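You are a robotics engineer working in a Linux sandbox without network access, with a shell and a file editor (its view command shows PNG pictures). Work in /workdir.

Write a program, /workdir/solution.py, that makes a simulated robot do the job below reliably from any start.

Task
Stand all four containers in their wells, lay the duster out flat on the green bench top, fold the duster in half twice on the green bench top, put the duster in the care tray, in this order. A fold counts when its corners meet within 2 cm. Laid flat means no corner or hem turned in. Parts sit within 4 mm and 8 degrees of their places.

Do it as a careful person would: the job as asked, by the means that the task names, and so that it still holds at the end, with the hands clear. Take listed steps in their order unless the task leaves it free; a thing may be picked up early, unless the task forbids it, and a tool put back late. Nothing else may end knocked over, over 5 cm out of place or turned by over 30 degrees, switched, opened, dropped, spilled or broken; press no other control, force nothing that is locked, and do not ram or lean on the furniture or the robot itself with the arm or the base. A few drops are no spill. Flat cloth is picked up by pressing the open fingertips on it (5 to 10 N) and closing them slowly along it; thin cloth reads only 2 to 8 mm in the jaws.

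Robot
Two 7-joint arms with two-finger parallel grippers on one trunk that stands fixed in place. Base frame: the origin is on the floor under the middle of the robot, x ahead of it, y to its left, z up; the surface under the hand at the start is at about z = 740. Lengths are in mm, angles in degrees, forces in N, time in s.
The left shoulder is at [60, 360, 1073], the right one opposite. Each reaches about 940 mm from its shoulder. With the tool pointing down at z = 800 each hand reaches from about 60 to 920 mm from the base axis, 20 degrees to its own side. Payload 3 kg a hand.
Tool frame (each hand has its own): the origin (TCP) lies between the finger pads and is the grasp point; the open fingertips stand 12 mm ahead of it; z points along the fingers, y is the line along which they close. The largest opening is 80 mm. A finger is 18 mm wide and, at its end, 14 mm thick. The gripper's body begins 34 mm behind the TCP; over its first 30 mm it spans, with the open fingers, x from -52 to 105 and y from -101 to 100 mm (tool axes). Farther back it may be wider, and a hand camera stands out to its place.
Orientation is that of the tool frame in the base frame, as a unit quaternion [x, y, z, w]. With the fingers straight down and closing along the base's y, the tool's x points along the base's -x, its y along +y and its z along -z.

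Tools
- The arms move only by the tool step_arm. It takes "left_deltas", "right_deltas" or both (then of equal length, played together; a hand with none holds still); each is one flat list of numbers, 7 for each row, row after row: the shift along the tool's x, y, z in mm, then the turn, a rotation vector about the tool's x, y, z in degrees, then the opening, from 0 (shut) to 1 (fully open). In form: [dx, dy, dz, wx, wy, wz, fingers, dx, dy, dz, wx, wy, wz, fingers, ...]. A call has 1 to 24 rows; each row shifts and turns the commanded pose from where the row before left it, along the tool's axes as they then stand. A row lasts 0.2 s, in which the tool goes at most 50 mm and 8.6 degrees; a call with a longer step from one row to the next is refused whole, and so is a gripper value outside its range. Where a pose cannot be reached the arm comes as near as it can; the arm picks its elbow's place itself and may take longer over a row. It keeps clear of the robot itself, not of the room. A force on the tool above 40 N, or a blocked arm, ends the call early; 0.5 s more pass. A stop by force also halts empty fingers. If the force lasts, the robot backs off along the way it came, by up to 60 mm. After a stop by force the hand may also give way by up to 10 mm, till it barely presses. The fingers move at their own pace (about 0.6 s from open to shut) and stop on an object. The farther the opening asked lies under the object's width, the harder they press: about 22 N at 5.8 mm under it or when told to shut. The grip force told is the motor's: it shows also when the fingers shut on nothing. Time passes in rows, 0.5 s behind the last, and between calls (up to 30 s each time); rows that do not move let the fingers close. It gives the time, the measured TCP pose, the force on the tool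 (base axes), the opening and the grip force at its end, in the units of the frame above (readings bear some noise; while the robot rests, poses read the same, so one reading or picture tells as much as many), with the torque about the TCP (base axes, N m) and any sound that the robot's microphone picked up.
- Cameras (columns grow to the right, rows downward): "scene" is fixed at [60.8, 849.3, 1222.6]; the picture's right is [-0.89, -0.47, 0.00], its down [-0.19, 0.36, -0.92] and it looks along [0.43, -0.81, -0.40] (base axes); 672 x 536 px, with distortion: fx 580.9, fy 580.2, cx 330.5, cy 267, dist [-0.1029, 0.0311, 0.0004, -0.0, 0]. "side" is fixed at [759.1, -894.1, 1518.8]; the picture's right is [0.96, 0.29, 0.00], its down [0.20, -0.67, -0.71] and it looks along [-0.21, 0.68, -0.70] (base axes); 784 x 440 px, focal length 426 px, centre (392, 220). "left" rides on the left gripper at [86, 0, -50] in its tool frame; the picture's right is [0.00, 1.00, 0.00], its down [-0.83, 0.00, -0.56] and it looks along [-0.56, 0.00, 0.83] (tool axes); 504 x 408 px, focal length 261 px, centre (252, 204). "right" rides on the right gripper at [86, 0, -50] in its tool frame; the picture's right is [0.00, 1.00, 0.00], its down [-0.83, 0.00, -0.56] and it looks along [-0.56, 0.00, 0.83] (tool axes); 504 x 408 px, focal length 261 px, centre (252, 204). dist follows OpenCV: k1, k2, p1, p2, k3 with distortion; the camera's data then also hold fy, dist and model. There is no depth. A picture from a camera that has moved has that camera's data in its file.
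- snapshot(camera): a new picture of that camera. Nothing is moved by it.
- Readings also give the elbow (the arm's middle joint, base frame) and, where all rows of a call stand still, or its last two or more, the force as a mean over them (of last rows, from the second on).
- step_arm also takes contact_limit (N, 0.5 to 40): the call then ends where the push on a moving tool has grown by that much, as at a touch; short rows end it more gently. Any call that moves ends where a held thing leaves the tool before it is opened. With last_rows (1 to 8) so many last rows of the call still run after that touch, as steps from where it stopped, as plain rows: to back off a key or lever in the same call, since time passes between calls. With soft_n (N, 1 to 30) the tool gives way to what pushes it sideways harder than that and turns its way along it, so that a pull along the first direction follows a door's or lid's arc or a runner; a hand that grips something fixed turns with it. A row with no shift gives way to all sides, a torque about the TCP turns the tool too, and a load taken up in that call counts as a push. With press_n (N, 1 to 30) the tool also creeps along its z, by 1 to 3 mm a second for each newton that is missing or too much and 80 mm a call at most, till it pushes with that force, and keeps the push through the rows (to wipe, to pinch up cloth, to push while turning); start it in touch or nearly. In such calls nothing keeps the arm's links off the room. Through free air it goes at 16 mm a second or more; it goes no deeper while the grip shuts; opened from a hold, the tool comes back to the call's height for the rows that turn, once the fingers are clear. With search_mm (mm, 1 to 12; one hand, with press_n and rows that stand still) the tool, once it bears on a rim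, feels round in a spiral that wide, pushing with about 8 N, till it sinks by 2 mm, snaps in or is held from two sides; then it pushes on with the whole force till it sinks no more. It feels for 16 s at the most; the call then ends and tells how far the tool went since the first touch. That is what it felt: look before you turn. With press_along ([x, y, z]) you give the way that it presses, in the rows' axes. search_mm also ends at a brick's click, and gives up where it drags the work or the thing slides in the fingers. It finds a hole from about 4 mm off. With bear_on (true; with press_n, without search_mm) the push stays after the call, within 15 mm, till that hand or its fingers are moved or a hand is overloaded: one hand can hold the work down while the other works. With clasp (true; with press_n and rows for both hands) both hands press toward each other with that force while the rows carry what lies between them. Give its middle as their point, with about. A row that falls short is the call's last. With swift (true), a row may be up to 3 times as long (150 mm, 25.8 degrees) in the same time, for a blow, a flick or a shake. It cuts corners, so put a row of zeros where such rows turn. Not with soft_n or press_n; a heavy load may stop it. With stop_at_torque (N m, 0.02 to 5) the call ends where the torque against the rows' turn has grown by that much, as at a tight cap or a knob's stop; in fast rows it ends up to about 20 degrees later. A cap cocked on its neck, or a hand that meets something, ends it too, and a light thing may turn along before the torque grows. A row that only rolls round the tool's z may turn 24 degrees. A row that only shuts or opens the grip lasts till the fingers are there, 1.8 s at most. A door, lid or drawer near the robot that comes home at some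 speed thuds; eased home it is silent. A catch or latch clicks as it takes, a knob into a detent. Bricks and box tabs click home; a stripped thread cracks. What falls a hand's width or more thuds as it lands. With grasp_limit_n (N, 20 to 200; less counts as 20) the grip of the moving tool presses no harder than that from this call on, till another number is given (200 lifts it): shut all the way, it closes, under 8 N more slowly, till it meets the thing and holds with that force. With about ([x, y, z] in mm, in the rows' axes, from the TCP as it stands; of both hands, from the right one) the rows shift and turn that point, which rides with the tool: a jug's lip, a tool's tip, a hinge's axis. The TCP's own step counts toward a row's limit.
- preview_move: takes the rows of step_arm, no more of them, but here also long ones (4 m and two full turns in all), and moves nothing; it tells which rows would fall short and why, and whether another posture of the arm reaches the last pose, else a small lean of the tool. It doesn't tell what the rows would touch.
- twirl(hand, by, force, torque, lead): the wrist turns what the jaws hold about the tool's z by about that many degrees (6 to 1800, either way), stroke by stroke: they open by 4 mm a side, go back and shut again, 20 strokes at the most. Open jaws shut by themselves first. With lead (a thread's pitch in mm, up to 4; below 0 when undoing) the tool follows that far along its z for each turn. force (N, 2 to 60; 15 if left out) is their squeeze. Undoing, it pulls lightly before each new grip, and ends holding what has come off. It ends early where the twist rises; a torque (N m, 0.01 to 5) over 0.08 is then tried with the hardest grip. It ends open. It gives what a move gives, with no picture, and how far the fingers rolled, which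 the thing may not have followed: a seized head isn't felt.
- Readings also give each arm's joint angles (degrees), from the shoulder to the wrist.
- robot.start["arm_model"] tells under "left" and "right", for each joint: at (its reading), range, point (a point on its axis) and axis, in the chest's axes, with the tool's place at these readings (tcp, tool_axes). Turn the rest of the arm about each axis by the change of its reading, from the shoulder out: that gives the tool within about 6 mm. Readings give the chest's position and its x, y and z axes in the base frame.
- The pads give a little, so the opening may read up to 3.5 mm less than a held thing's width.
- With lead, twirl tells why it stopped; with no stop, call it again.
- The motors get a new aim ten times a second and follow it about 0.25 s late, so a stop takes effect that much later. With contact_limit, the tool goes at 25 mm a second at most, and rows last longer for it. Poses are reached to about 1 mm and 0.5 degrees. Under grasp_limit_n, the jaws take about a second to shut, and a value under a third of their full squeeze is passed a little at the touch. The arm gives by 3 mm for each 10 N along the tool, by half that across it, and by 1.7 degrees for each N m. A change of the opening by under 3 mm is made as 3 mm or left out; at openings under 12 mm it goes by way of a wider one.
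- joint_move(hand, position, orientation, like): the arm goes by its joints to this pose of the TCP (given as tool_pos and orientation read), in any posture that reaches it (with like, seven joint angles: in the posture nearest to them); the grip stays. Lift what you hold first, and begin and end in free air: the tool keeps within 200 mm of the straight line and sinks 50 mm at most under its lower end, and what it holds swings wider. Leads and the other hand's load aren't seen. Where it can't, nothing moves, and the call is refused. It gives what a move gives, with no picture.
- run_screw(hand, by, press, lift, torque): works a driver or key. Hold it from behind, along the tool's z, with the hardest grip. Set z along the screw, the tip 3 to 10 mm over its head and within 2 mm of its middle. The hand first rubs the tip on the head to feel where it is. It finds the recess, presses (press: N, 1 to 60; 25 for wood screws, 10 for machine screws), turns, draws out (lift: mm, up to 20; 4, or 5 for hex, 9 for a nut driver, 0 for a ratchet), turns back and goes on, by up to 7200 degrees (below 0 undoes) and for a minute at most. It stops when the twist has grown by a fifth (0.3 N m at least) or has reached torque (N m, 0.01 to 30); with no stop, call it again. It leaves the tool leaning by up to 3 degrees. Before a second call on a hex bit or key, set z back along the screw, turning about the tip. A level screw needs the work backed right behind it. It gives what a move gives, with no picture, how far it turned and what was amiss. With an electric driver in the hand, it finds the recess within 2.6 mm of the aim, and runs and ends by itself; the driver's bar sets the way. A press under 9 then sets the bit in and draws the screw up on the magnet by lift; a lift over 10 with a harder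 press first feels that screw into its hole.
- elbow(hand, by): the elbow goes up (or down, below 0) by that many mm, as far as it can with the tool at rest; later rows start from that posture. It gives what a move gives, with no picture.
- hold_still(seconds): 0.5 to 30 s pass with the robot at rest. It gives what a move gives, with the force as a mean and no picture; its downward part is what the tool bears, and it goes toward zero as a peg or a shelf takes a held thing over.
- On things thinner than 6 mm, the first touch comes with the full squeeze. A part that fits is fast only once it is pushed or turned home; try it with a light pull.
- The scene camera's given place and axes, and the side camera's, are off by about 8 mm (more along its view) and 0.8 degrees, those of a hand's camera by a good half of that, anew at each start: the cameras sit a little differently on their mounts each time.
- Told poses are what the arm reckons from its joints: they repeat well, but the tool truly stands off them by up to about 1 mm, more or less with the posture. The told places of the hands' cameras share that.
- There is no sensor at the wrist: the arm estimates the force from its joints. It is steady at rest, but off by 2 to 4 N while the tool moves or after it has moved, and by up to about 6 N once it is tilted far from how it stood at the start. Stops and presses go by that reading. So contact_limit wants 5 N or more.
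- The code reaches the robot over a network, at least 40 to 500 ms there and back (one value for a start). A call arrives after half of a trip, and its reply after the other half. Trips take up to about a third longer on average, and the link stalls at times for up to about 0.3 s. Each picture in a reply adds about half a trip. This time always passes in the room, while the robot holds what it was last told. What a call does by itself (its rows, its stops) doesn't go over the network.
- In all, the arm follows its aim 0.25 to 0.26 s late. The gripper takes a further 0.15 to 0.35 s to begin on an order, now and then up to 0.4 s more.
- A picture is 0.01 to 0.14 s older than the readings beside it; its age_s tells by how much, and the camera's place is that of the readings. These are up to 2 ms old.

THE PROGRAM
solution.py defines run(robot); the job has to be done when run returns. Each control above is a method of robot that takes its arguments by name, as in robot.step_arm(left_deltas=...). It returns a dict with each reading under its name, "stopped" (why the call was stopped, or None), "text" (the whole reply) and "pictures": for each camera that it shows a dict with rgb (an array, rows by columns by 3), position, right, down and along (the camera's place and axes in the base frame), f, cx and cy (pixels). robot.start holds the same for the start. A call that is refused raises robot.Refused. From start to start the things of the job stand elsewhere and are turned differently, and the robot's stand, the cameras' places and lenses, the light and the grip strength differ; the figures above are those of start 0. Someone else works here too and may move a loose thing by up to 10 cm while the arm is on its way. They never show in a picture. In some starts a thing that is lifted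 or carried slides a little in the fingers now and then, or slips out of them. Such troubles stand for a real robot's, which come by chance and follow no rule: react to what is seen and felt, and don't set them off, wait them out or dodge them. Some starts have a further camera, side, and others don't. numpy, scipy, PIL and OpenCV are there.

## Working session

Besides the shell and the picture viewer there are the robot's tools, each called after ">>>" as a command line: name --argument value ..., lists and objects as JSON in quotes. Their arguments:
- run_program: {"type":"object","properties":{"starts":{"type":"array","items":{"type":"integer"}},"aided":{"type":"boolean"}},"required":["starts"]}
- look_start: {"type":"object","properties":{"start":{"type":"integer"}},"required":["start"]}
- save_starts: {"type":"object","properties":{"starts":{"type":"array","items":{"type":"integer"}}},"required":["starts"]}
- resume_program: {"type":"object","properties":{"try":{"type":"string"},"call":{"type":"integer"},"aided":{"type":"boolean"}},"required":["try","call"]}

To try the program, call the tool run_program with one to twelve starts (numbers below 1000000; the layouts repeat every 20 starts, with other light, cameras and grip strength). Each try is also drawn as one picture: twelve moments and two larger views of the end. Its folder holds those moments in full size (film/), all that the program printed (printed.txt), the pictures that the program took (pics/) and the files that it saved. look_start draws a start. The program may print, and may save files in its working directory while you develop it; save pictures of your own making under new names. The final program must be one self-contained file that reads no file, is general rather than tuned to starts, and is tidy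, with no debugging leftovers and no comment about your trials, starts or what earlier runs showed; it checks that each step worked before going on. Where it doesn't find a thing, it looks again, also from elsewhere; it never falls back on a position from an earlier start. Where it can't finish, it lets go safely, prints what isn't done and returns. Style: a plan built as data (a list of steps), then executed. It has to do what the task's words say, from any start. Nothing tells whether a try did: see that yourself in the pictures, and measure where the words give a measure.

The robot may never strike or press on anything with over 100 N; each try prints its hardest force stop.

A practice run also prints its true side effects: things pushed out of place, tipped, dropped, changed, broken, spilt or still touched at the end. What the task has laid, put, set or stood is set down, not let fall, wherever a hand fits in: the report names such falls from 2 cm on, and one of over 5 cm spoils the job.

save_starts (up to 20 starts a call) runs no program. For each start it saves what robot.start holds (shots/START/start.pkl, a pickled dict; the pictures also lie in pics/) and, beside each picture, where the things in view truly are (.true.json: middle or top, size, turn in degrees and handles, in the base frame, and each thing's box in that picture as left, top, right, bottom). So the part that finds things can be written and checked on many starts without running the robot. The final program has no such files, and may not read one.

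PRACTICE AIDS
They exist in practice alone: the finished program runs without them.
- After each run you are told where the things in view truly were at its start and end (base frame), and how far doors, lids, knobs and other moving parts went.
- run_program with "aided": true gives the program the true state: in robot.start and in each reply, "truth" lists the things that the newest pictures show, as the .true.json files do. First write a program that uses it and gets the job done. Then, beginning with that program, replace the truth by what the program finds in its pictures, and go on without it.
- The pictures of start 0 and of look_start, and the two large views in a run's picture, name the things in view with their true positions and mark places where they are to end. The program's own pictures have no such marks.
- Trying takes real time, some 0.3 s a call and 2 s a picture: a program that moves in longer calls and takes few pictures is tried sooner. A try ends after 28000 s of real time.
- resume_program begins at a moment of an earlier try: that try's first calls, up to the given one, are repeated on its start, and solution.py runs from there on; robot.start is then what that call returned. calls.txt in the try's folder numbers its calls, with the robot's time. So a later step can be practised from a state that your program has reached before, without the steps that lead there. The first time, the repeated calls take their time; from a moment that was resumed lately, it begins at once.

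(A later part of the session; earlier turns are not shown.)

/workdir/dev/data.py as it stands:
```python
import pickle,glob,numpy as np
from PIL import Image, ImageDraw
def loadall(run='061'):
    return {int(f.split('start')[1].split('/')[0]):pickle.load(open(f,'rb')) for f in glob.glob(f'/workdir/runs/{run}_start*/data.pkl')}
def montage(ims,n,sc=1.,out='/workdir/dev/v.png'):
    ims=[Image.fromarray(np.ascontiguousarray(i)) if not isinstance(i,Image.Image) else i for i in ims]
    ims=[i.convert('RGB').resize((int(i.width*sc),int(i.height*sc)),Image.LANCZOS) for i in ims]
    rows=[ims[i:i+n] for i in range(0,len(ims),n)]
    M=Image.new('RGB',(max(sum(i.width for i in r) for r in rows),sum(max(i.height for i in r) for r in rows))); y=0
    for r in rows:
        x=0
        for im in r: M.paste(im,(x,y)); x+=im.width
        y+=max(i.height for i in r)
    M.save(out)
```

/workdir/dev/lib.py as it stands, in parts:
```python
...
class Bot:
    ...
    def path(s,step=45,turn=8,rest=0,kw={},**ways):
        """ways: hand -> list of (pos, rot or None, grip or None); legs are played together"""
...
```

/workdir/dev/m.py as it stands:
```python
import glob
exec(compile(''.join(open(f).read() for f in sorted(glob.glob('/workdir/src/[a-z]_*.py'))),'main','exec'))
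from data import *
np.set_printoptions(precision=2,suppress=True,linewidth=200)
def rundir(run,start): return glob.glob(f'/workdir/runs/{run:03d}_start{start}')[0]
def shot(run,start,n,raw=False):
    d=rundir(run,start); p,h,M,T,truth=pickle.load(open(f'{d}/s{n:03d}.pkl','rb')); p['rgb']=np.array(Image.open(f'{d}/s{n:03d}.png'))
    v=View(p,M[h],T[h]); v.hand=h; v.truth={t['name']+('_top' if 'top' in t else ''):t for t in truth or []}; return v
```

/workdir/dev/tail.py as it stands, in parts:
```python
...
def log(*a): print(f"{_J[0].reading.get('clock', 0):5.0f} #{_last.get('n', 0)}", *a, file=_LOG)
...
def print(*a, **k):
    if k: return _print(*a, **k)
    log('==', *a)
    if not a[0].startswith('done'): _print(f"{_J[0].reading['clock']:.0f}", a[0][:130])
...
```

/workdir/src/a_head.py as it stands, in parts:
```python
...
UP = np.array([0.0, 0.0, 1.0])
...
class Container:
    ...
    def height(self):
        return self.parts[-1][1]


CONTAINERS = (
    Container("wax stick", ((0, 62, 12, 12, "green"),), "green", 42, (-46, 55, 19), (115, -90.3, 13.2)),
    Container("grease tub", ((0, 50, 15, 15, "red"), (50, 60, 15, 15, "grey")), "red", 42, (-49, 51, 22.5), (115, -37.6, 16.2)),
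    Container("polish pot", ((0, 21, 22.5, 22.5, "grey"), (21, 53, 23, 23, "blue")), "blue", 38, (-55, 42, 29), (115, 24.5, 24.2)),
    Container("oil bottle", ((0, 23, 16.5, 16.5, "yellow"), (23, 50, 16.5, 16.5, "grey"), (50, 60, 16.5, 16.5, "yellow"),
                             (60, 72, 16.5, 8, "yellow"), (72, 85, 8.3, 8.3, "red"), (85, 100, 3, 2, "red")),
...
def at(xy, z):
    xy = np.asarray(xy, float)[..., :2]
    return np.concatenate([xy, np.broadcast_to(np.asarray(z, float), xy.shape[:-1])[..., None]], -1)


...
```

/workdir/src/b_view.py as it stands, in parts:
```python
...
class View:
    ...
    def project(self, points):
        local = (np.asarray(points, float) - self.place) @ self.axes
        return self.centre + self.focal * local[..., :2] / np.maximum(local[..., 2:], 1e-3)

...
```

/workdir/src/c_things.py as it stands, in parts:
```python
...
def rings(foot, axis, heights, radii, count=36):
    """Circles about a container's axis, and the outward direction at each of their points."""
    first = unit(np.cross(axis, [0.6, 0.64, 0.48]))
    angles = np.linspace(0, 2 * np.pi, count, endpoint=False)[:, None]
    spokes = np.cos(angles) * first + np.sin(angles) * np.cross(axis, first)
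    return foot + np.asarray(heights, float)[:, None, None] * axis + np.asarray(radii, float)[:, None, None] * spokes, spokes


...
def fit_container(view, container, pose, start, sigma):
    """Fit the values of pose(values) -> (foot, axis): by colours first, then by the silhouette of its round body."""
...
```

>>> run_program --starts '[0,1,2,4,6,8,10,13,15,18]' --aided true

```text
start 0: the program ran to its end; ended at 319 s after 172 calls; force stops 0; side effects: none; picture: runs/063_start0/film.png
truly, at the start (base frame, mm): light oil bottle middle [456.0, 219.0, 790.0], turned 82.0 degrees; metal polish pot middle [644.0, 215.0, 766.0], turned 172.0 degrees; grease tub middle [714.0, 143.0, 770.0], turned -115.0 degrees; wax stick middle [619.0, 290.0, 771.0], turned -155.0 degrees; duster middle [683.0, -21.0, 762.0], its own corners [[680.0, -34.0, 741.0], [673.0, 83.0, 741.0], [684.0, 33.0, 828.0], [671.0, -164.0, 743.0]], 22% lying open; green bench top top [660.0, -35.0, 740.0], turned 90.0 degrees; care tray top [554.0, -350.0, 748.0], turned 90.0 degrees; care tray middle [585.0, -350.0, 754.0], turned -90.0 degrees; light switch rocker middle [934.0, 250.0, 1193.0], turned to 7.0 degrees (shut -7.0, open 7.0)
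truly, at the end (base frame, mm): light oil bottle middle [701.0, -265.0, 798.0], turned 142.0 degrees; metal polish pot middle [701.0, -327.0, 774.0], turned -128.0 degrees; grease tub middle [701.0, -389.0, 778.0], turned -56.0 degrees; wax stick middle [701.0, -441.0, 779.0], turned 178.0 degrees; duster middle [683.0, -21.0, 762.0], its own corners [[680.0, -34.0, 741.0], [673.0, 83.0, 741.0], [684.0, 33.0, 828.0], [671.0, -164.0, 743.0]], 22% lying open; green bench top top [660.0, -35.0, 740.0], turned 90.0 degrees; care tray top [554.0, -350.0, 748.0], turned 90.0 degrees; care tray middle [585.0, -350.0, 754.0], turned -90.0 degrees
truly, parts that move: light switch rocker turns from -7 (shut) to 7 (open) degrees: 7 at the start, 7 to 7 on the way, 7 at the end; door lever turns from 0 (shut) to 40 (open) degrees: -0 at the start, -0 to -0 on the way, -0 at the end
59 setback in 'stand the wax stick in its well': stopped in row 4 (left hand): the held thing left the tool; the commanded pose is no
end 319s real 415s cpu 14

start 1: the program ran to its end; ended at 262 s after 130 calls; force stops 0; side effects: none; picture: runs/063_start1/film.png
truly, at the start (base frame, mm): light oil bottle middle [851.0, -31.0, 790.0], turned 176.0 degrees; metal polish pot middle [637.0, 99.0, 766.0], turned 54.0 degrees; grease tub middle [544.0, 158.0, 770.0], turned -142.0 degrees; wax stick middle [774.0, 178.0, 771.0], turned 126.0 degrees; duster middle [619.0, -190.0, 760.0], its own corners [[599.0, -209.0, 741.0], [644.0, -82.0, 760.0], [607.0, -130.0, 815.0], [544.0, -329.0, 741.0]], 28% lying open; green bench top top [710.0, -185.0, 740.0], turned 90.0 degrees; care tray top [604.0, -500.0, 748.0], turned 90.0 degrees; care tray middle [635.0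, -500.0, 754.0], turned -90.0 degrees
truly, at the end (base frame, mm): light oil bottle middle [902.0, -72.0, 757.0], turned -129.0 degrees; metal polish pot middle [747.0, -479.0, 774.0], turned 113.0 degrees; grease tub middle [747.0, -541.0, 778.0], turned -82.0 degrees; wax stick middle [747.0, -593.0, 779.0], turned -175.0 degrees; duster middle [619.0, -190.0, 760.0], its own corners [[599.0, -209.0, 741.0], [644.0, -82.0, 760.0], [607.0, -130.0, 815.0], [544.0, -329.0, 741.0]], 28% lying open; green bench top top [710.0, -185.0, 740.0], turned 90.0 degrees; care tray top [600.0, -501.0, 748.0], turned 89.0 degrees; care tray middle [631.0, -501.0, 754.0], turned -91.0 degrees
truly, parts that move: light switch rocker turns from -7 (shut) to 7 (open) degrees: 7 at the start, 7 to 7 on the way, 7 at the end; door lever turns from 0 (shut) to 40 (open) degrees: -0 at the start, -0 to -0 on the way, -0 at the end
223 setback in 'stand the oil bottle in its well': stopped in row 5 (right hand): the held thing left the tool; the commanded pose is 
230 setback in 'stand the oil bottle in its well': there is no room to take the oil bottle
237 setback in 'stand the oil bottle in its well': there is no room to take the oil bottle
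244 setback in 'stand the oil bottle in its well': there is no room to take the oil bottle
251 setback in 'stand the oil bottle in its well': there is no room to take the oil bottle
258 setback in 'stand the oil bottle in its well': there is no room to take the oil bottle
262 not done: stand the oil bottle in its well
end 262s real 364s cpu 11

start 2: the program ran to its end; ended at 324 s after 168 calls; force stops 0; side effects: none; picture: runs/063_start2/film.png
truly, at the start (base frame, mm): light oil bottle middle [724.0, 92.0, 790.0], turned 89.0 degrees; metal polish pot middle [738.0, 249.0, 766.0], turned 177.0 degrees; grease tub middle [628.0, 368.0, 770.0], turned -148.0 degrees; wax stick middle [849.0, 319.0, 771.0], turned 95.0 degrees; duster middle [623.0, -22.0, 762.0], its own corners [[635.0, -32.0, 741.0], [619.0, 79.0, 759.0], [557.0, -14.0, 764.0], [560.0, -130.0, 741.0]], 25% lying open; green bench top top [710.0, -85.0, 740.0], turned 90.0 degrees; care tray top [604.0, -400.0, 748.0], turned 90.0 degrees; care tray middle [635.0, -400.0, 754.0], turned -90.0 degrees; light switch rocker middle [983.0, 200.0, 1193.0], turned to 7.0 degrees (shut -7.0, open 7.0)
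truly, at the end (base frame, mm): light oil bottle middle [789.0, 57.0, 757.0], turned 23.0 degrees; metal polish pot middle [752.0, -375.0, 774.0], turned -122.0 degrees; grease tub middle [752.0, -439.0, 778.0], turned -89.0 degrees; wax stick middle [752.0, -489.0, 779.0], turned 170.0 degrees; duster middle [623.0, -21.0, 761.0], its own corners [[635.0, -32.0, 741.0], [616.0, 77.0, 758.0], [557.0, -13.0, 764.0], [560.0, -130.0, 741.0]], 26% lying open; green bench top top [710.0, -85.0, 740.0], turned 90.0 degrees; care tray top [604.0, -400.0, 748.0], turned 90.0 degrees; care tray middle [635.0, -400.0, 754.0], turned -90.0 degrees
truly, parts that move: light switch rocker turns from -7 (shut) to 7 (open) degrees: 7 at the start, 7 to 7 on the way, 7 at the end; door lever turns from 0 (shut) to 40 (open) degrees: -0 at the start, -0 to -0 on the way, -0 at the end
256 setback in 'stand the oil bottle in its well': stopped in row 5 (left hand): the held thing left the tool; the commanded pose is n
277 setback in 'stand the oil bottle in its well': stopped in row 5 (left hand): the held thing left the tool; the commanded pose is n
297 setback in 'stand the oil bottle in its well': stopped in row 4 (left hand): the held thing left the tool; the commanded pose is n
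308 setback in 'stand the oil bottle in its well': there is no room to take the oil bottle
314 setback in 'stand the oil bottle in its well': there is no room to take the oil bottle
321 setback in 'stand the oil bottle in its well': there is no room to take the oil bottle
324 not done: stand the oil bottle in its well
end 324s real 391s cpu 12

start 4: the program ran to its end; ended at 325 s after 167 calls; force stops 0; side effects: none; picture: runs/063_start4/film.png
truly, at the start (base frame, mm): light oil bottle middle [764.0, 28.0, 790.0], turned -125.0 degrees; metal polish pot middle [679.0, 311.0, 766.0], turned -30.0 degrees; grease tub middle [585.0, 169.0, 770.0], turned 25.0 degrees; wax stick middle [575.0, 347.0, 771.0], turned -132.0 degrees; duster middle [690.0, -43.0, 760.0], its own corners [[676.0, -68.0, 741.0], [673.0, 66.0, 742.0], [662.0, -48.0, 817.0], [657.0, -173.0, 741.0]], 23% lying open; green bench top top [660.0, -35.0, 740.0], turned 90.0 degrees; care tray top [554.0, -350.0, 748.0], turned 90.0 degrees; care tray middle [585.0, -350.0, 754.0], turned -90.0 degrees
truly, at the end (base frame, mm): light oil bottle middle [584.0, -160.0, 757.0], turned -67.0 degrees; metal polish pot middle [701.0, -326.0, 774.0], turned 30.0 degrees; grease tub middle [701.0, -389.0, 778.0], turned 87.0 degrees; wax stick middle [701.0, -439.0, 779.0], turned -72.0 degrees; duster middle [690.0, -43.0, 760.0], its own corners [[676.0, -68.0, 741.0], [673.0, 66.0, 742.0], [659.0, -47.0, 817.0], [652.0, -169.0, 741.0]], 23% lying open; green bench top top [660.0, -35.0, 740.0], turned 90.0 degrees; care tray top [554.0, -350.0, 748.0], turned 90.0 degrees; care tray middle [585.0, -350.0, 754.0], turned -90.0 degrees
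truly, parts that move: light switch rocker turns from -7 (shut) to 7 (open) degrees: 7 at the start, 7 to 7 on the way, 7 at the end; door lever turns from 0 (shut) to 40 (open) degrees: -0 at the start, -0 to -0 on the way, -0 at the end
276 setback in 'stand the oil bottle in its well': stopped in row 7 (right hand): the held thing left the tool; the commanded pose is 
284 setback in 'stand the oil bottle in its well': there is no free place for the oil bottle
293 setback in 'stand the oil bottle in its well': there is no free place for the oil bottle
303 setback in 'stand the oil bottle in its well': there is no free place for the oil bottle
312 setback in 'stand the oil bottle in its well': there is no free place for the oil bottle
321 setback in 'stand the oil bottle in its well': there is no free place for the oil bottle
325 not done: stand the oil bottle in its well
end 325s real 374s cpu 13

start 6: the program ran to its end; ended at 240 s after 148 calls; force stops 0; side effects: none; picture: runs/063_start6/film.png
truly, at the start (base frame, mm): light oil bottle middle [471.0, 353.0, 790.0], turned -15.0 degrees; metal polish pot middle [719.0, 236.0, 766.0], turned 93.0 degrees; grease tub middle [542.0, 301.0, 770.0], turned 130.0 degrees; wax stick middle [667.0, 89.0, 771.0], turned 21.0 degrees; duster middle [531.0, -43.0, 762.0], its own corners [[536.0, -38.0, 741.0], [556.0, 53.0, 742.0], [479.0, 22.0, 797.0], [476.0, -145.0, 741.0]], 25% lying open; green bench top top [560.0, -35.0, 740.0], turned 90.0 degrees; care tray top [454.0, -350.0, 748.0], turned 90.0 degrees; light switch rocker middle [834.0, 250.0, 1193.0], turned to 7.0 degrees (shut -7.0, open 7.0); care tray middle [485.0, -350.0, 754.0], turned -90.0 degrees
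truly, at the end (base frame, mm): light oil bottle middle [601.0, -264.0, 798.0], turned 45.0 degrees; metal polish pot middle [602.0, -326.0, 774.0], turned 123.0 degrees; grease tub middle [600.0, -389.0, 778.0], turned -4.0 degrees; wax stick middle [601.0, -441.0, 779.0], turned 81.0 degrees; duster middle [531.0, -43.0, 762.0], its own corners [[536.0, -38.0, 741.0], [556.0, 53.0, 742.0], [488.0, 25.0, 785.0], [476.0, -145.0, 741.0]], 26% lying open; green bench top top [560.0, -35.0, 740.0], turned 90.0 degrees; care tray top [454.0, -350.0, 748.0], turned 90.0 degrees; care tray middle [485.0, -350.0, 754.0], turned -90.0 degrees
truly, parts that move: light switch rocker turns from -7 (shut) to 7 (open) degrees: 7 at the start, 7 to 7 on the way, 7 at the end
end 240s real 334s cpu 11

start 8: the program ran to its end; ended at 399 s after 202 calls; force stops 0; side effects: none; picture: runs/063_start8/film.png
truly, at the start (base frame, mm): light oil bottle middle [502.0, 114.0, 790.0], turned -48.0 degrees; metal polish pot middle [508.0, 230.0, 766.0], turned 151.0 degrees; grease tub middle [682.0, 308.0, 770.0], turned -42.0 degrees; wax stick middle [722.0, 165.0, 771.0], turned -157.0 degrees; duster middle [681.0, -52.0, 761.0], its own corners [[685.0, -46.0, 741.0], [701.0, 64.0, 762.0], [615.0, -30.0, 765.0], [614.0, -166.0, 741.0]], 25% lying open; green bench top top [710.0, -35.0, 740.0], turned 90.0 degrees; care tray top [604.0, -350.0, 748.0], turned 90.0 degrees; care tray middle [635.0, -350.0, 754.0], turned -90.0 degrees
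truly, at the end (base frame, mm): light oil bottle middle [750.0, -265.0, 798.0], turned 12.0 degrees; metal polish pot middle [750.0, -326.0, 774.0], turned -80.0 degrees; grease tub middle [750.0, -389.0, 778.0], turned 33.0 degrees; wax stick middle [750.0, -441.0, 779.0], turned -147.0 degrees; duster middle [681.0, -52.0, 760.0], its own corners [[684.0, -44.0, 741.0], [703.0, 64.0, 762.0], [620.0, -18.0, 747.0], [614.0, -167.0, 741.0]], 26% lying open; green bench top top [710.0, -35.0, 740.0], turned 90.0 degrees; care tray top [603.0, -350.0, 748.0], turned 90.0 degrees; care tray middle [634.0, -351.0, 754.0], turned -90.0 degrees
truly, parts that move: light switch rocker turns from -7 (shut) to 7 (open) degrees: 7 at the start, 7 to 7 on the way, 7 at the end; door lever turns from 0 (shut) to 40 (open) degrees: -0 at the start, -0 to -0 on the way, -0 at the end
93 setback in 'stand the wax stick in its well': stopped in row 5 (right hand): the held thing left the tool; the commanded pose is n
231 setback in 'stand the grease tub in its well': the fingers missed the grease tub
301 setback in 'stand the polish pot in its well': stopped in row 5 (right hand): the held thing left the tool; the commanded pose is 
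end 398s real 564s cpu 17

start 10: the program ran to its end; ended at 251 s after 153 calls; force stops 0; side effects: none; picture: runs/063_start10/film.png
truly, at the start (base frame, mm): light oil bottle middle [566.0, 318.0, 790.0], turned 95.0 degrees; metal polish pot middle [846.0, 338.0, 766.0], turned 124.0 degrees; grease tub middle [640.0, 208.0, 770.0], turned -62.0 degrees; wax stick middle [588.0, 207.0, 771.0], turned 99.0 degrees; duster middle [719.0, -20.0, 766.0], its own corners [[724.0, -31.0, 741.0], [698.0, 58.0, 741.0], [686.0, 34.0, 830.0], [701.0, -147.0, 741.0]], 22% lying open; care tray top [654.0, -350.0, 748.0], turned 90.0 degrees; care tray middle [685.0, -350.0, 754.0], turned -90.0 degrees
truly, at the end (base frame, mm): light oil bottle middle [800.0, -265.0, 798.0], turned 155.0 degrees; metal polish pot middle [801.0, -327.0, 774.0], turned -177.0 degrees; grease tub middle [800.0, -389.0, 778.0], turned -1.0 degrees; wax stick middle [801.0, -439.0, 779.0], turned 39.0 degrees; duster middle [719.0, -20.0, 766.0], its own corners [[724.0, -31.0, 741.0], [698.0, 58.0, 741.0], [686.0, 34.0, 830.0], [701.0, -147.0, 741.0]], 22% lying open; care tray top [653.0, -350.0, 748.0], turned 90.0 degrees; care tray middle [684.0, -350.0, 754.0], turned -90.0 degrees
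truly, parts that move: light switch rocker turns from -7 (shut) to 7 (open) degrees: 7 at the start, 7 to 7 on the way, 7 at the end
end 251s real 319s cpu 11

start 13: the program ran to its end; ended at 236 s after 127 calls; force stops 0; side effects: none; picture: runs/063_start13/film.png
truly, at the start (base frame, mm): light oil bottle middle [584.0, 92.0, 790.0], turned 173.0 degrees; metal polish pot middle [498.0, 136.0, 766.0], turned 32.0 degrees; grease tub middle [369.0, 260.0, 770.0], turned -91.0 degrees; wax stick middle [636.0, 242.0, 771.0], turned 171.0 degrees; duster middle [538.0, -154.0, 761.0], its own corners [[529.0, -158.0, 741.0], [509.0, -77.0, 741.0], [490.0, -167.0, 811.0], [546.0, -288.0, 741.0]], 23% lying open; green bench top top [560.0, -135.0, 740.0], turned 90.0 degrees; care tray top [454.0, -450.0, 748.0], turned 90.0 degrees; light switch rocker middle [833.0, 150.0, 1193.0], turned to 7.0 degrees (shut -7.0, open 7.0); care tray middle [485.0, -450.0, 754.0], turned -90.0 degrees; door lever middle [872.0, 512.0, 1021.0], turned to -0.0 degrees (shut 0.0, open 40.0)
truly, at the end (base frame, mm): light oil bottle middle [600.0, -364.0, 798.0], turned -127.0 degrees; metal polish pot middle [601.0, -425.0, 774.0], turned 122.0 degrees; grease tub middle [601.0, -488.0, 778.0], turned -31.0 degrees; wax stick middle [600.0, -539.0, 779.0], turned -128.0 degrees; duster middle [538.0, -154.0, 761.0], its own corners [[529.0, -158.0, 741.0], [509.0, -77.0, 741.0], [490.0, -167.0, 811.0], [546.0, -288.0, 741.0]], 23% lying open; care tray top [453.0, -450.0, 748.0], turned 90.0 degrees; care tray middle [484.0, -450.0, 754.0], turned -90.0 degrees; door lever middle [872.0, 512.0, 1021.0], turned to -0.0 degrees (shut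 0.0, open 40.0)
truly, parts that move: light switch rocker turns from -7 (shut) to 7 (open) degrees: 7 at the start, 7 to 7 on the way, 7 at the end; door lever turns from 0 (shut) to 40 (open) degrees: -0 at the start, -0 to -0 on the way, -0 at the end
end 235s real 307s cpu 11

start 15: the program ran to its end; ended at 229 s after 133 calls; force stops 0; side effects: none; picture: runs/063_start15/film.png
truly, at the start (base frame, mm): light oil bottle middle [528.0, 144.0, 790.0], turned 178.0 degrees; metal polish pot middle [598.0, 282.0, 766.0], turned 82.0 degrees; grease tub middle [357.0, 235.0, 770.0], turned 40.0 degrees; wax stick middle [567.0, 208.0, 771.0], turned 13.0 degrees; duster middle [566.0, -62.0, 760.0], its own corners [[561.0, -51.0, 741.0], [587.0, 54.0, 761.0], [498.0, -9.0, 801.0], [509.0, -170.0, 741.0]], 26% lying open; green bench top top [560.0, -35.0, 740.0], turned 90.0 degrees; care tray top [454.0, -350.0, 748.0], turned 90.0 degrees; care tray middle [485.0, -350.0, 754.0], turned -90.0 degrees
truly, at the end (base frame, mm): light oil bottle middle [600.0, -264.0, 798.0], turned -122.0 degrees; metal polish pot middle [601.0, -327.0, 774.0], turned 142.0 degrees; grease tub middle [601.0, -389.0, 778.0], turned 101.0 degrees; wax stick middle [601.0, -440.0, 779.0], turned 163.0 degrees; duster middle [566.0, -62.0, 760.0], its own corners [[561.0, -51.0, 741.0], [587.0, 54.0, 761.0], [498.0, -9.0, 801.0], [509.0, -170.0, 741.0]], 26% lying open; green bench top top [560.0, -35.0, 740.0], turned 90.0 degrees; care tray top [454.0, -350.0, 748.0], turned 90.0 degrees; care tray middle [485.0, -350.0, 754.0], turned -90.0 degrees
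truly, parts that move: door lever turns from 0 (shut) to 40 (open) degrees: -0 at the start, -0 to -0 on the way, -0 at the end
end 229s real 338s cpu 11

start 18: the program ran to its end; ended at 243 s after 135 calls; force stops 0; side effects: none; picture: runs/063_start18/film.png
truly, at the start (base frame, mm): light oil bottle middle [756.0, 77.0, 790.0], turned -45.0 degrees; metal polish pot middle [642.0, 225.0, 766.0], turned -124.0 degrees; grease tub middle [446.0, 138.0, 770.0], turned -174.0 degrees; wax stick middle [588.0, -13.0, 771.0], turned 153.0 degrees; duster middle [587.0, -112.0, 762.0], its own corners [[590.0, -110.0, 741.0], [526.0, -20.0, 760.0], [517.0, -166.0, 760.0], [624.0, -250.0, 741.0]], 27% lying open; green bench top top [560.0, -185.0, 740.0], turned 90.0 degrees; care tray top [454.0, -500.0, 748.0], turned 90.0 degrees; care tray middle [485.0, -500.0, 754.0], turned -90.0 degrees; light switch rocker middle [833.0, 100.0, 1193.0], turned to 7.0 degrees (shut -7.0, open 7.0)
truly, at the end (base frame, mm): light oil bottle middle [601.0, -414.0, 798.0], turned 45.0 degrees; metal polish pot middle [601.0, -476.0, 774.0], turned -66.0 degrees; grease tub middle [602.0, -539.0, 778.0], turned -114.0 degrees; wax stick middle [601.0, -590.0, 779.0], turned -147.0 degrees; duster middle [587.0, -112.0, 760.0], its own corners [[590.0, -110.0, 741.0], [521.0, -23.0, 762.0], [517.0, -166.0, 759.0], [624.0, -250.0, 741.0]], 27% lying open; green bench top top [560.0, -185.0, 740.0], turned 90.0 degrees; care tray top [454.0, -500.0, 748.0], turned 90.0 degrees; care tray middle [485.0, -500.0, 754.0], turned -90.0 degrees; door lever middle [872.0, 462.0, 1021.0], turned to -0.0 degrees (shut 0.0, open 40.0)
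truly, parts that move: light switch rocker turns from -7 (shut) to 7 (open) degrees: 7 at the start, 7 to 7 on the way, 7 at the end; door lever turns from 0 (shut) to 40 (open) degrees: -0 at the start, -0 to -0 on the way, -0 at the end
end 243s real 342s cpu 11
```

```bash
cd /workdir; for s in 1 2 4; do echo "--- $s"; awk '/done: stand the polish/{f=1} f' runs/063_start$s/log.txt | head -30 | cut -c1-200; done; echo; grep -h "LYING" runs/063_start{0,8}/log.txt | head; grep -c "sank\|search" runs/063_*/log.txt | tr '\n' ' '
```

```text
--- 1
  199 #103 == done: stand the polish pot in its well
  206 #106   sight oil bottle [852.  -34.1 740. ]  0.80 T [851.0, -31.0, 790.0] 
  206 #106 pick oil bottle right [852.  -34.1 808. ] yaw 30 setpitch 21 True merit 11
  214 #109   sight oil bottle [850.4 -31.8 740. ]  0.87 T [851.0, -31.0, 790.0] 
  220 #111   touch False [850.2 -30.7 806.8] [-1.4, 2.0, 0.3]
  223 #114   STOP stopped in row 5 (right hand): the held thing left the tool; the commanded pose is now the measured one [ 430.   470.7 1048.3] [850.6 -31.8 907.7]
  223 #114 == setback in 'stand the oil bottle in its well': stopped in row 5 (right hand): the held thing left the tool; the commanded pose is now the measured one
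  230 #117   sight oil bottle [862.7 -43.6 756.5] LYING -39 0.78 T [902.0, -72.0, 757.0] 90
  230 #117 == setback in 'stand the oil bottle in its well': there is no room to take the oil bottle
  237 #120   sight oil bottle [862.3 -42.9 756.5] LYING -39 0.80 T [902.0, -72.0, 757.0] 90
  237 #120 == setback in 'stand the oil bottle in its well': there is no room to take the oil bottle
  244 #123   sight oil bottle [862.5 -43.3 756.5] LYING -38 0.80 T [902.0, -72.0, 757.0] 90
  244 #123 == setback in 'stand the oil bottle in its well': there is no room to take the oil bottle
  251 #126   sight oil bottle [862.3 -43.5 756.5] LYING -38 0.79 T [902.0, -72.0, 757.0] 90
  251 #126 == setback in 'stand the oil bottle in its well': there is no room to take the oil bottle
  258 #129   sight oil bottle [862.2 -43.5 756.5] LYING -39 0.79 T [902.0, -72.0, 757.0] 90
  258 #129 == setback in 'stand the oil bottle in its well': there is no room to take the oil bottle
  262 #130 == not done: stand the oil bottle in its well
--- 2
  237 #127 == done: stand the polish pot in its well
  244 #130   sight oil bottle [728.2  87.9 740. ]  0.70 T [724.0, 92.0, 790.0] 
  244 #130 pick oil bottle left [728.2  87.9 808. ] yaw -30 setpitch 0 True merit 20
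  247 #132   sight oil bottle [724.9  92.2 740. ]  0.83 T [724.0, 92.0, 790.0] 
  252 #134   touch False [725.8  92.2 808.2] [0.5, 0.6, 2.3]
  256 #137   STOP stopped in row 5 (left hand): the held thing left the tool; the commanded pose is now the measured one [724.8  92.2 909.4] [ 430.8 -469.3 1050.9]
  256 #137 == setback in 'stand the oil bottle in its well': stopped in row 5 (left hand): the held thing left the tool; the commanded pose is now the measured one
  263 #140   sight oil bottle [725.6  89.  740. ]  0.70 T [723.0, 94.0, 790.0] 
  263 #140 pick oil bottle left [725.6  89.  808. ] yaw -30 setpitch 0 True merit 20
  267 #142   sight oil bottle [723.   93.3 740. ]  0.81 T [723.0, 94.0, 790.0] 
  273 #144   touch False [723.5  94.7 807. ] [1.2, -0.2, -0.1]
  277 #147   STOP stopped in row 5 (left hand): the held thing left the tool; the commanded pose is now the measured one [723.4  92.8 919.3] [ 431.2 -469.4 1050.5]
  277 #147 == setback in 'stand the oil bottle in its well': stopped in row 5 (left hand): the held thing left the tool; the commanded pose is now the measured one
  283 #150   sight oil bottle [732.2  78.2 756.5] LYING -68 0.79 T [749.0, 32.0, 757.0] 90
  283 #150 pick oil bottle left [743.4  50.4 756.5] yaw -68 setpitch 0 False merit 19
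  287 #152   sight oil bottle [731.4  75.6 756.5] LYING -69 0.82 T [749.0, 32.0, 757.0] 90
  293 #154   touch False [742.4  47.5 756.2] [0.6, -1.5, 1.2]
  297 #156   STOP stopped in row 4 (left hand): the held thing left the tool; the commanded pose is now the measured one [742.3  47.4 852.9] [ 430.8 -469.5 1050.7]
  297 #156 == setback in 'stand the oil bottle in its well': stopped in row 4 (left hand): the held thing left the tool; the commanded pose is now the measured one
  308 #161   sight oil bottle [770.2 102.6 756.5] LYING -66 0.79 T [789.0, 57.0, 757.0] 90
  308 #161 == setback in 'stand the oil bottle in its well': there is no room to take the oil bottle
  314 #164   sight oil bottle [770.3 102.9 756.5] LYING -67 0.78 T [789.0, 57.0, 757.0] 90
  314 #164 == setback in 'stand the oil bottle in its well': there is no room to take the oil bottle
  321 #167   sight oil bottle [770.2 102.5 756.5] LYING -67 0.78 T [789.0, 57.0, 757.0] 90
  321 #167 == setback in 'stand the oil bottle in its well': there is no room to take the oil bottle
  324 #168 == not done: stand the oil bottle in its well
--- 4
  213 #113 == done: stand the polish pot in its well
  219 #116   sight oil bottle [765.5  28.  740. ]  0.78 T [764.0, 28.0, 790.0] 
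  219 #116 pick oil bottle right [765.5  28.  808. ] yaw 30 setpitch 12 True merit 20
  227 #119   sight oil bottle [764.1  29.  740. ]  0.72 T [764.0, 28.0, 790.0] 
  233 #121   touch False [764.8  28.7 806.9] [0.2, 0.0, 4.1]
  237 #124   picked w 32.0
  243 #127   touch True [561.7  40.1 809.8] [0.1, 0.9, 2.2]
  247 #129   set down [561.1  40.  808. ] yaw 30
  255 #132   sight oil bottle [561.6  39.6 740. ]  0.78 T [561.0, 39.0, 790.0] 
  255 #132 pick oil bottle right [561.6  39.6 808. ] yaw 30 setpitch 0 True merit 32
  262 #135   sight oil bottle [560.6  40.2 740. ]  0.86 T [561.0, 39.0, 790.0] 
  268 #137   touch False [561.3  40.  807.5] [-0.2, 0.0, 1.6]
  273 #140   picked w 32.0
  276 #141   STOP stopped in row 7 (right hand): the held thing left the tool; the commanded pose is now the measured one [ 429.8  469.5 1048.8] [ 661.7 -176.   931. ]
  276 #141 == setback in 'stand the oil bottle in its well': stopped in row 7 (right hand): the held thing left the tool; the commanded pose is now the measured one
  282 #144   sight oil bottle none [584.0, -160.0, 757.0]
  284 #146   sight oil bottle [ 630.  -142.4  756.5] LYING -157 0.78 T [584.0, -160.0, 757.0] 90
  284 #146 == setback in 'stand the oil bottle in its well': there is no free place for the oil bottle
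  291 #149   sight oil bottle none [584.0, -160.0, 757.0]
  293 #151   sight oil bottle [ 632.1 -142.   756.5] LYING -158 0.79 T [584.0, -160.0, 757.0] 90
  293 #151 == setback in 'stand the oil bottle in its well': there is no free place for the oil bottle
  300 #154   sight oil bottle none [584.0, -160.0, 757.0]
  303 #156   sight oil bottle [ 631.6 -141.7  756.5] LYING -159 0.72 T [584.0, -160.0, 757.0] 90
  303 #156 == setback in 'stand the oil bottle in its well': there is no free place for the oil bottle
  309 #159   sight oil bottle none [584.0, -160.0, 757.0]
  312 #161   sight oil bottle [ 631.1 -142.6  756.5] LYING -159 0.75 T [584.0, -160.0, 757.0] 90
  312 #161 == setback in 'stand the oil bottle in its well': there is no free place for the oil bottle
  319 #164   sight oil bottle none [584.0, -160.0, 757.0]
  321 #166   sight oil bottle [ 630.2 -141.9  756.5] LYING -158 0.78 T [584.0, -160.0, 757.0] 90
  321 #166 == setback in 'stand the oil bottle in its well': there is no free place for the oil bottle

   64 #40   sight wax stick [621.4 289.9 752. ] LYING 61 0.77 T [635.0, 316.0, 752.0] 90
   67 #42   sight wax stick [620.2 287.7 752. ] LYING 61 0.74 T [635.0, 316.0, 752.0] 90
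   71 #44   sight wax stick [620.7 289.4 752. ] LYING 61 0.82 T [635.0, 316.0, 752.0] 90
   99 #57   sight wax stick [546.5 -31.4 752. ] LYING 26 0.76 T [574.0, -19.0, 752.0] 90
  102 #59   sight wax stick [548.1 -30.9 752. ] LYING 27 0.77 T [574.0, -19.0, 752.0] 90
  106 #61   sight wax stick [548.4 -29.3 752. ] LYING 26 0.81 T [574.0, -19.0, 752.0] 90
runs/063_start0/log.txt:0 runs/063_start1/log.txt:2 runs/063_start10/log.txt:1 runs/063_start13/log.txt:0 runs/063_start15/log.txt:0 runs/063_start18/log.txt:0 runs/063_start2/log.txt:0 runs/063_start4/log.txt:0 runs/063_start6/log.txt:0 runs/063_start8/log.txt:1 
```

```bash
cd /workdir; for s in 1 8; do echo "--- $s"; grep -E "held|touch True|STOP|in well|setback" runs/063_start$s/log.txt | cut -c1-190 | head -34; done
```

```text
--- 1
   60 #38   touch True [550.8 -19.3 781.3] [-1.4, 0.9, 0.1]
   86 #52   held seat [-1.9 -0.  41.8] foot-tcp [  0.1   1.7 -46.3] mid [ 748.3 -588.2  890.8] T [748.0, -590.0, 895.0] 0 well [ 751.1 -588.7] lift -2.2 share 0.88
   88 #54   held seat [-1.9 -0.  41.8] foot-tcp [  0.1   2.1 -49.1] mid [ 750.5 -588.   826.4] T [751.0, -590.0, 834.0] 0 well [ 751.  -589.9] lift -0.1 share 0.97
   93 #56   touch True [ 750.8 -591.8  809. ] [-0.7, 1.0, -0.6]
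  102 #57   STOP stopped in row 6 (right hand): it sank and bears again, or is held from two sides; the commanded pose is now t [ 430.3  469.5 1049.2] [ 747.7 -592.8  789.8]
  109 #61   in well wax stick True [748.0, -592.0, 779.0] 0 tray [632.0, -501.0, 754.0]
  138 #74   held seat [-1.9  0.  41.7] foot-tcp [  0.2   1.9 -41.9] mid [ 752.1 -533.7  891.8] T [752.0, -536.0, 892.0] 1 well [ 747.4 -540. ] lift 0.1 share 0.91
  141 #76   held seat [-1.9  0.  41.7] foot-tcp [ -0.1   1.9 -41.5] mid [ 746.9 -541.4  827.9] T [747.0, -543.0, 828.0] 0 well [ 747.8 -540. ] lift -0.1 share 0.83
  145 #78   touch True [ 748.4 -541.3  807.7] [-1.7, 2.2, 0.0]
  153 #79   STOP stopped in row 6 (right hand): it sank and bears again, or is held from two sides; the commanded pose is now t [ 430.1  469.9 1050.2] [ 745.8 -541.7  789.8]
  160 #83   in well grease tub True [747.0, -541.0, 778.0] 0 tray [631.0, -501.0, 754.0]
  188 #96   held seat [-1.5 -0.4 37.1] foot-tcp [  0.5   1.4 -35. ] mid [ 750.  -477.   890.5] T [750.0, -477.0, 889.0] 0 well [ 746.9 -478.1] lift -1.6 share 0.93
  190 #98   held seat [-1.5 -0.4 37.1] foot-tcp [  0.5   1.5 -36.1] mid [ 746.9 -477.3  823.6] T [746.0, -478.0, 823.0] 0 well [ 747.  -478.3] lift -0.0 share 1.20
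  195 #100   touch True [ 747.1 -479.6  785.2] [0.2, 0.1, 2.7]
  199 #103   in well polish pot True [747.0, -479.0, 774.0] 0 tray [631.0, -501.0, 754.0]
  223 #114   STOP stopped in row 5 (right hand): the held thing left the tool; the commanded pose is now the measured one [ 430.   470.7 1048.3] [850.6 -31.8 907.7]
  223 #114 == setback in 'stand the oil bottle in its well': stopped in row 5 (right hand): the held thing left the tool; the commanded pose is now the measured one
  230 #117 == setback in 'stand the oil bottle in its well': there is no room to take the oil bottle
  237 #120 == setback in 'stand the oil bottle in its well': there is no room to take the oil bottle
  244 #123 == setback in 'stand the oil bottle in its well': there is no room to take the oil bottle
  251 #126 == setback in 'stand the oil bottle in its well': there is no room to take the oil bottle
  258 #129 == setback in 'stand the oil bottle in its well': there is no room to take the oil bottle
--- 8
   66 #40   touch True [531.1 -40.4 781.8] [0.1, 0.4, 1.3]
   93 #54   STOP stopped in row 5 (right hand): the held thing left the tool; the commanded pose is now the measured one [ 430.4  469.9 1051.2] [528.7 -39.6 898.9]
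   93 #54 == setback in 'stand the wax stick in its well': stopped in row 5 (right hand): the held thing left the tool; the commanded pose is now the measured one
  124 #68   touch True [505.2 -76.5 799.2] [-0.7, -1.0, 2.1]
  154 #84   held seat [ 1.1  1.2 41.9] foot-tcp [ -1.   -1.1 -46.4] mid [ 749.4 -439.9  888.4] T [750.0, -440.0, 893.0] 0 well [ 750.8 -437.8] lift -1.9 share 0.78
  156 #86   held seat [ 1.1  1.2 41.9] foot-tcp [ -1.2  -1.1 -46.4] mid [ 749.9 -437.4  829.4] T [751.0, -438.0, 834.0] 0 well [ 750.3 -437.3] lift -2.1 share 0.82
  161 #88   touch True [ 752.3 -437.3  808.7] [0.2, 0.5, -0.4]
  169 #89   STOP stopped in row 6 (right hand): it sank and bears again, or is held from two sides; the commanded pose is now t [ 429.2  469.4 1051.6] [ 748.7 -439.6  789.9]
  176 #93   in well wax stick True [750.0, -441.0, 779.0] 0 tray [634.0, -351.0, 754.0]
  204 #108   touch True [530.7 -40.1 782.8] [-0.7, -0.6, 0.2]
  231 #121 == setback in 'stand the grease tub in its well': the fingers missed the grease tub
  261 #136   held seat [-0.9  1.  42.2] foot-tcp [ -1.    1.  -44.5] mid [ 749.1 -384.6  890.2] T [750.0, -387.0, 890.0] 0 well [ 748.5 -387.5] lift -0.2 share 0.93
  264 #138   held seat [-0.9  1.  42.2] foot-tcp [ -0.9   0.9 -43.9] mid [ 748.3 -387.2  828.5] T [750.0, -390.0, 828.0] 0 well [ 748.5 -387.4] lift -0.1 share 0.76
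  269 #140   touch True [ 749.2 -387.3  792. ] [1.3, 1.4, 0.5]
  273 #143   in well grease tub True [750.0, -389.0, 778.0] 0 tray [634.0, -351.0, 754.0]
  301 #156   STOP stopped in row 5 (right hand): the held thing left the tool; the commanded pose is now the measured one [ 430.4  469.8 1050.5] [508.1 229.9 900. ]
  301 #156 == setback in 'stand the polish pot in its well': stopped in row 5 (right hand): the held thing left the tool; the commanded pose is now the measured one
  307 #157   touch True [508.3 230.9 805.2] [3.2, 1.5, -0.7]
  344 #173   held seat [-0.9  0.9 38.5] foot-tcp [ -0.8   0.7 -38.2] mid [ 748.3 -325.   888. ] T [749.0, -326.0, 888.0] 0 well [ 749.5 -325.3] lift -1.9 share 1.05
  347 #175   held seat [-0.9  0.9 38.5] foot-tcp [ -1.1   0.9 -38.2] mid [ 749.7 -324.2  824.6] T [751.0, -325.0, 824.0] 0 well [ 748.8 -325.2] lift -0.7 share 0.98
  352 #177   touch True [ 749.9 -325.9  786.6] [-0.1, 0.2, -0.1]
  356 #180   in well polish pot True [750.0, -326.0, 774.0] 0 tray [634.0, -351.0, 754.0]
  386 #195   held seat [ 0.2  0.2 69.2] foot-tcp [ -0.2  -0.4 -68. ] mid [ 750.2 -263.3  911.2] T [751.0, -264.0, 910.0] 0 well [ 749.4 -264.7] lift 1.4 share 0.84
  389 #197   held seat [ 0.2  0.2 69.2] foot-tcp [ -0.6   0.  -69.4] mid [ 749.  -263.7  846.2] T [750.0, -265.0, 846.0] 0 well [ 749.2 -264.3] lift 0.1 share 0.90
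  394 #199   touch True [ 749.7 -263.7  816.9] [1.8, -0.5, -1.3]
  398 #202   in well oil bottle True [750.0, -265.0, 798.0] 0 tray [634.0, -351.0, 754.0]
```

```bash
cd /workdir; python3 - <<'EOF'
p='/workdir/src/a_head.py'; s=open(p).read()
s=s.replace('''        return self.parts[-1][1]
''','''        return self.parts[-1][1]

    def slice(self, low, high):
        """The piece of it between these heights."""
        return replace(self, parts=tuple((max(part[0], low), min(part[1], high), *part[2:])
                                         for part in self.parts if part[0] < high and part[1] > low))
''')
open(p,'w').write(s)
EOF
cd dev; cat > t3.py <<'EOF'
from m import *
import re
ims=[]
for s in (1,8,13,10):
    d=rundir(63,s); L=open(d+'/log.txt').read().split('\n'); name=None; got=set()
    for l in L:
        m=re.search(r'#(\d+) pick (\w+ \w+) right',l)
        if m: name=m[2]
        m=re.search(r'#(\d+)   picked',l)
        if m and name and name not in got and os.path.exists(f"{d}/s{int(m[1])-1:03d}.pkl") if (os:=__import__('os')) else 0:
            v=shot(63,s,int(m[1])-1)
            if v.hand!='right': continue
            got.add(name); c=[c for c in CONTAINERS if c.name==name][0]
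            T=[t for n,t in v.truth.items() if name.split()[0] in n][0]['centre']
            a=fit_container(v,c,lambda xy:(at(xy,740),UP),T[:2],[2,2]); b=fit_container(v,c.slice(0,28),lambda xy:(at(xy,740),UP),T[:2],[2,2])
            tool=v.told_place-Rotation.from_matrix(v.told_axes).apply([0,0,0])
            print(s,name,a[0]-T[:2],round(a[1],2),b[0]-T[:2],round(b[1],2))
            if s in(1,8):
                im=cv2.resize(v.rgb.astype(np.uint8)[170:408,150:354],None,fx=2,fy=2,interpolation=cv2.INTER_CUBIC)
                for q in v.project(rings(at(b[0],740),UP,[0,10,20,28],[c.radius]*4,36)[0].reshape(-1,3)): cv2.circle(im,tuple(((q-[150,170])*2).astype(int).tolist()),1,(255,0,255),-1)
                ims.append(im)
montage(ims,4)
EOF
python3 t3.py
```

```text
1 wax stick [0.5  0.71] 0.75 [0.4  0.81] 0.86
1 grease tub [0.6  0.56] 0.79 [0.61 0.54] 0.87
1 polish pot [0.54 0.47] 0.8 [0.63 0.3 ] 0.83
8 wax stick [-1.5   0.28] 0.79 [0.43 1.54] 0.84
8 grease tub [0.5  1.87] 0.92 [0.58 1.88] 0.86
8 polish pot [ 1.29 -0.27] 0.91 [ 1.05 -0.47] 0.85
8 oil bottle [0.04 1.45] 0.78 [0.14 1.29] 0.83
13 wax stick [-1.34  0.26] 0.75 [0.79 1.19] 0.79
13 grease tub [0.24 0.91] 0.82 [0.24 0.94] 0.85
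13 polish pot [0.98 2.96] 0.76 [0.92 2.87] 0.82
13 oil bottle [0.06 3.27] 0.73 [-0.22  3.95] 0.85
10 wax stick [-1.19  0.48] 0.79 [-1.25  0.48] 0.85
10 grease tub [0.   0.77] 0.89 [-0.01  0.83] 0.85
10 polish pot [-0.16  0.6 ] 0.8 [-0.21  0.66] 0.84
10 oil bottle [-0.67  0.01] 0.66 [-0.84  0.31] 0.91
```

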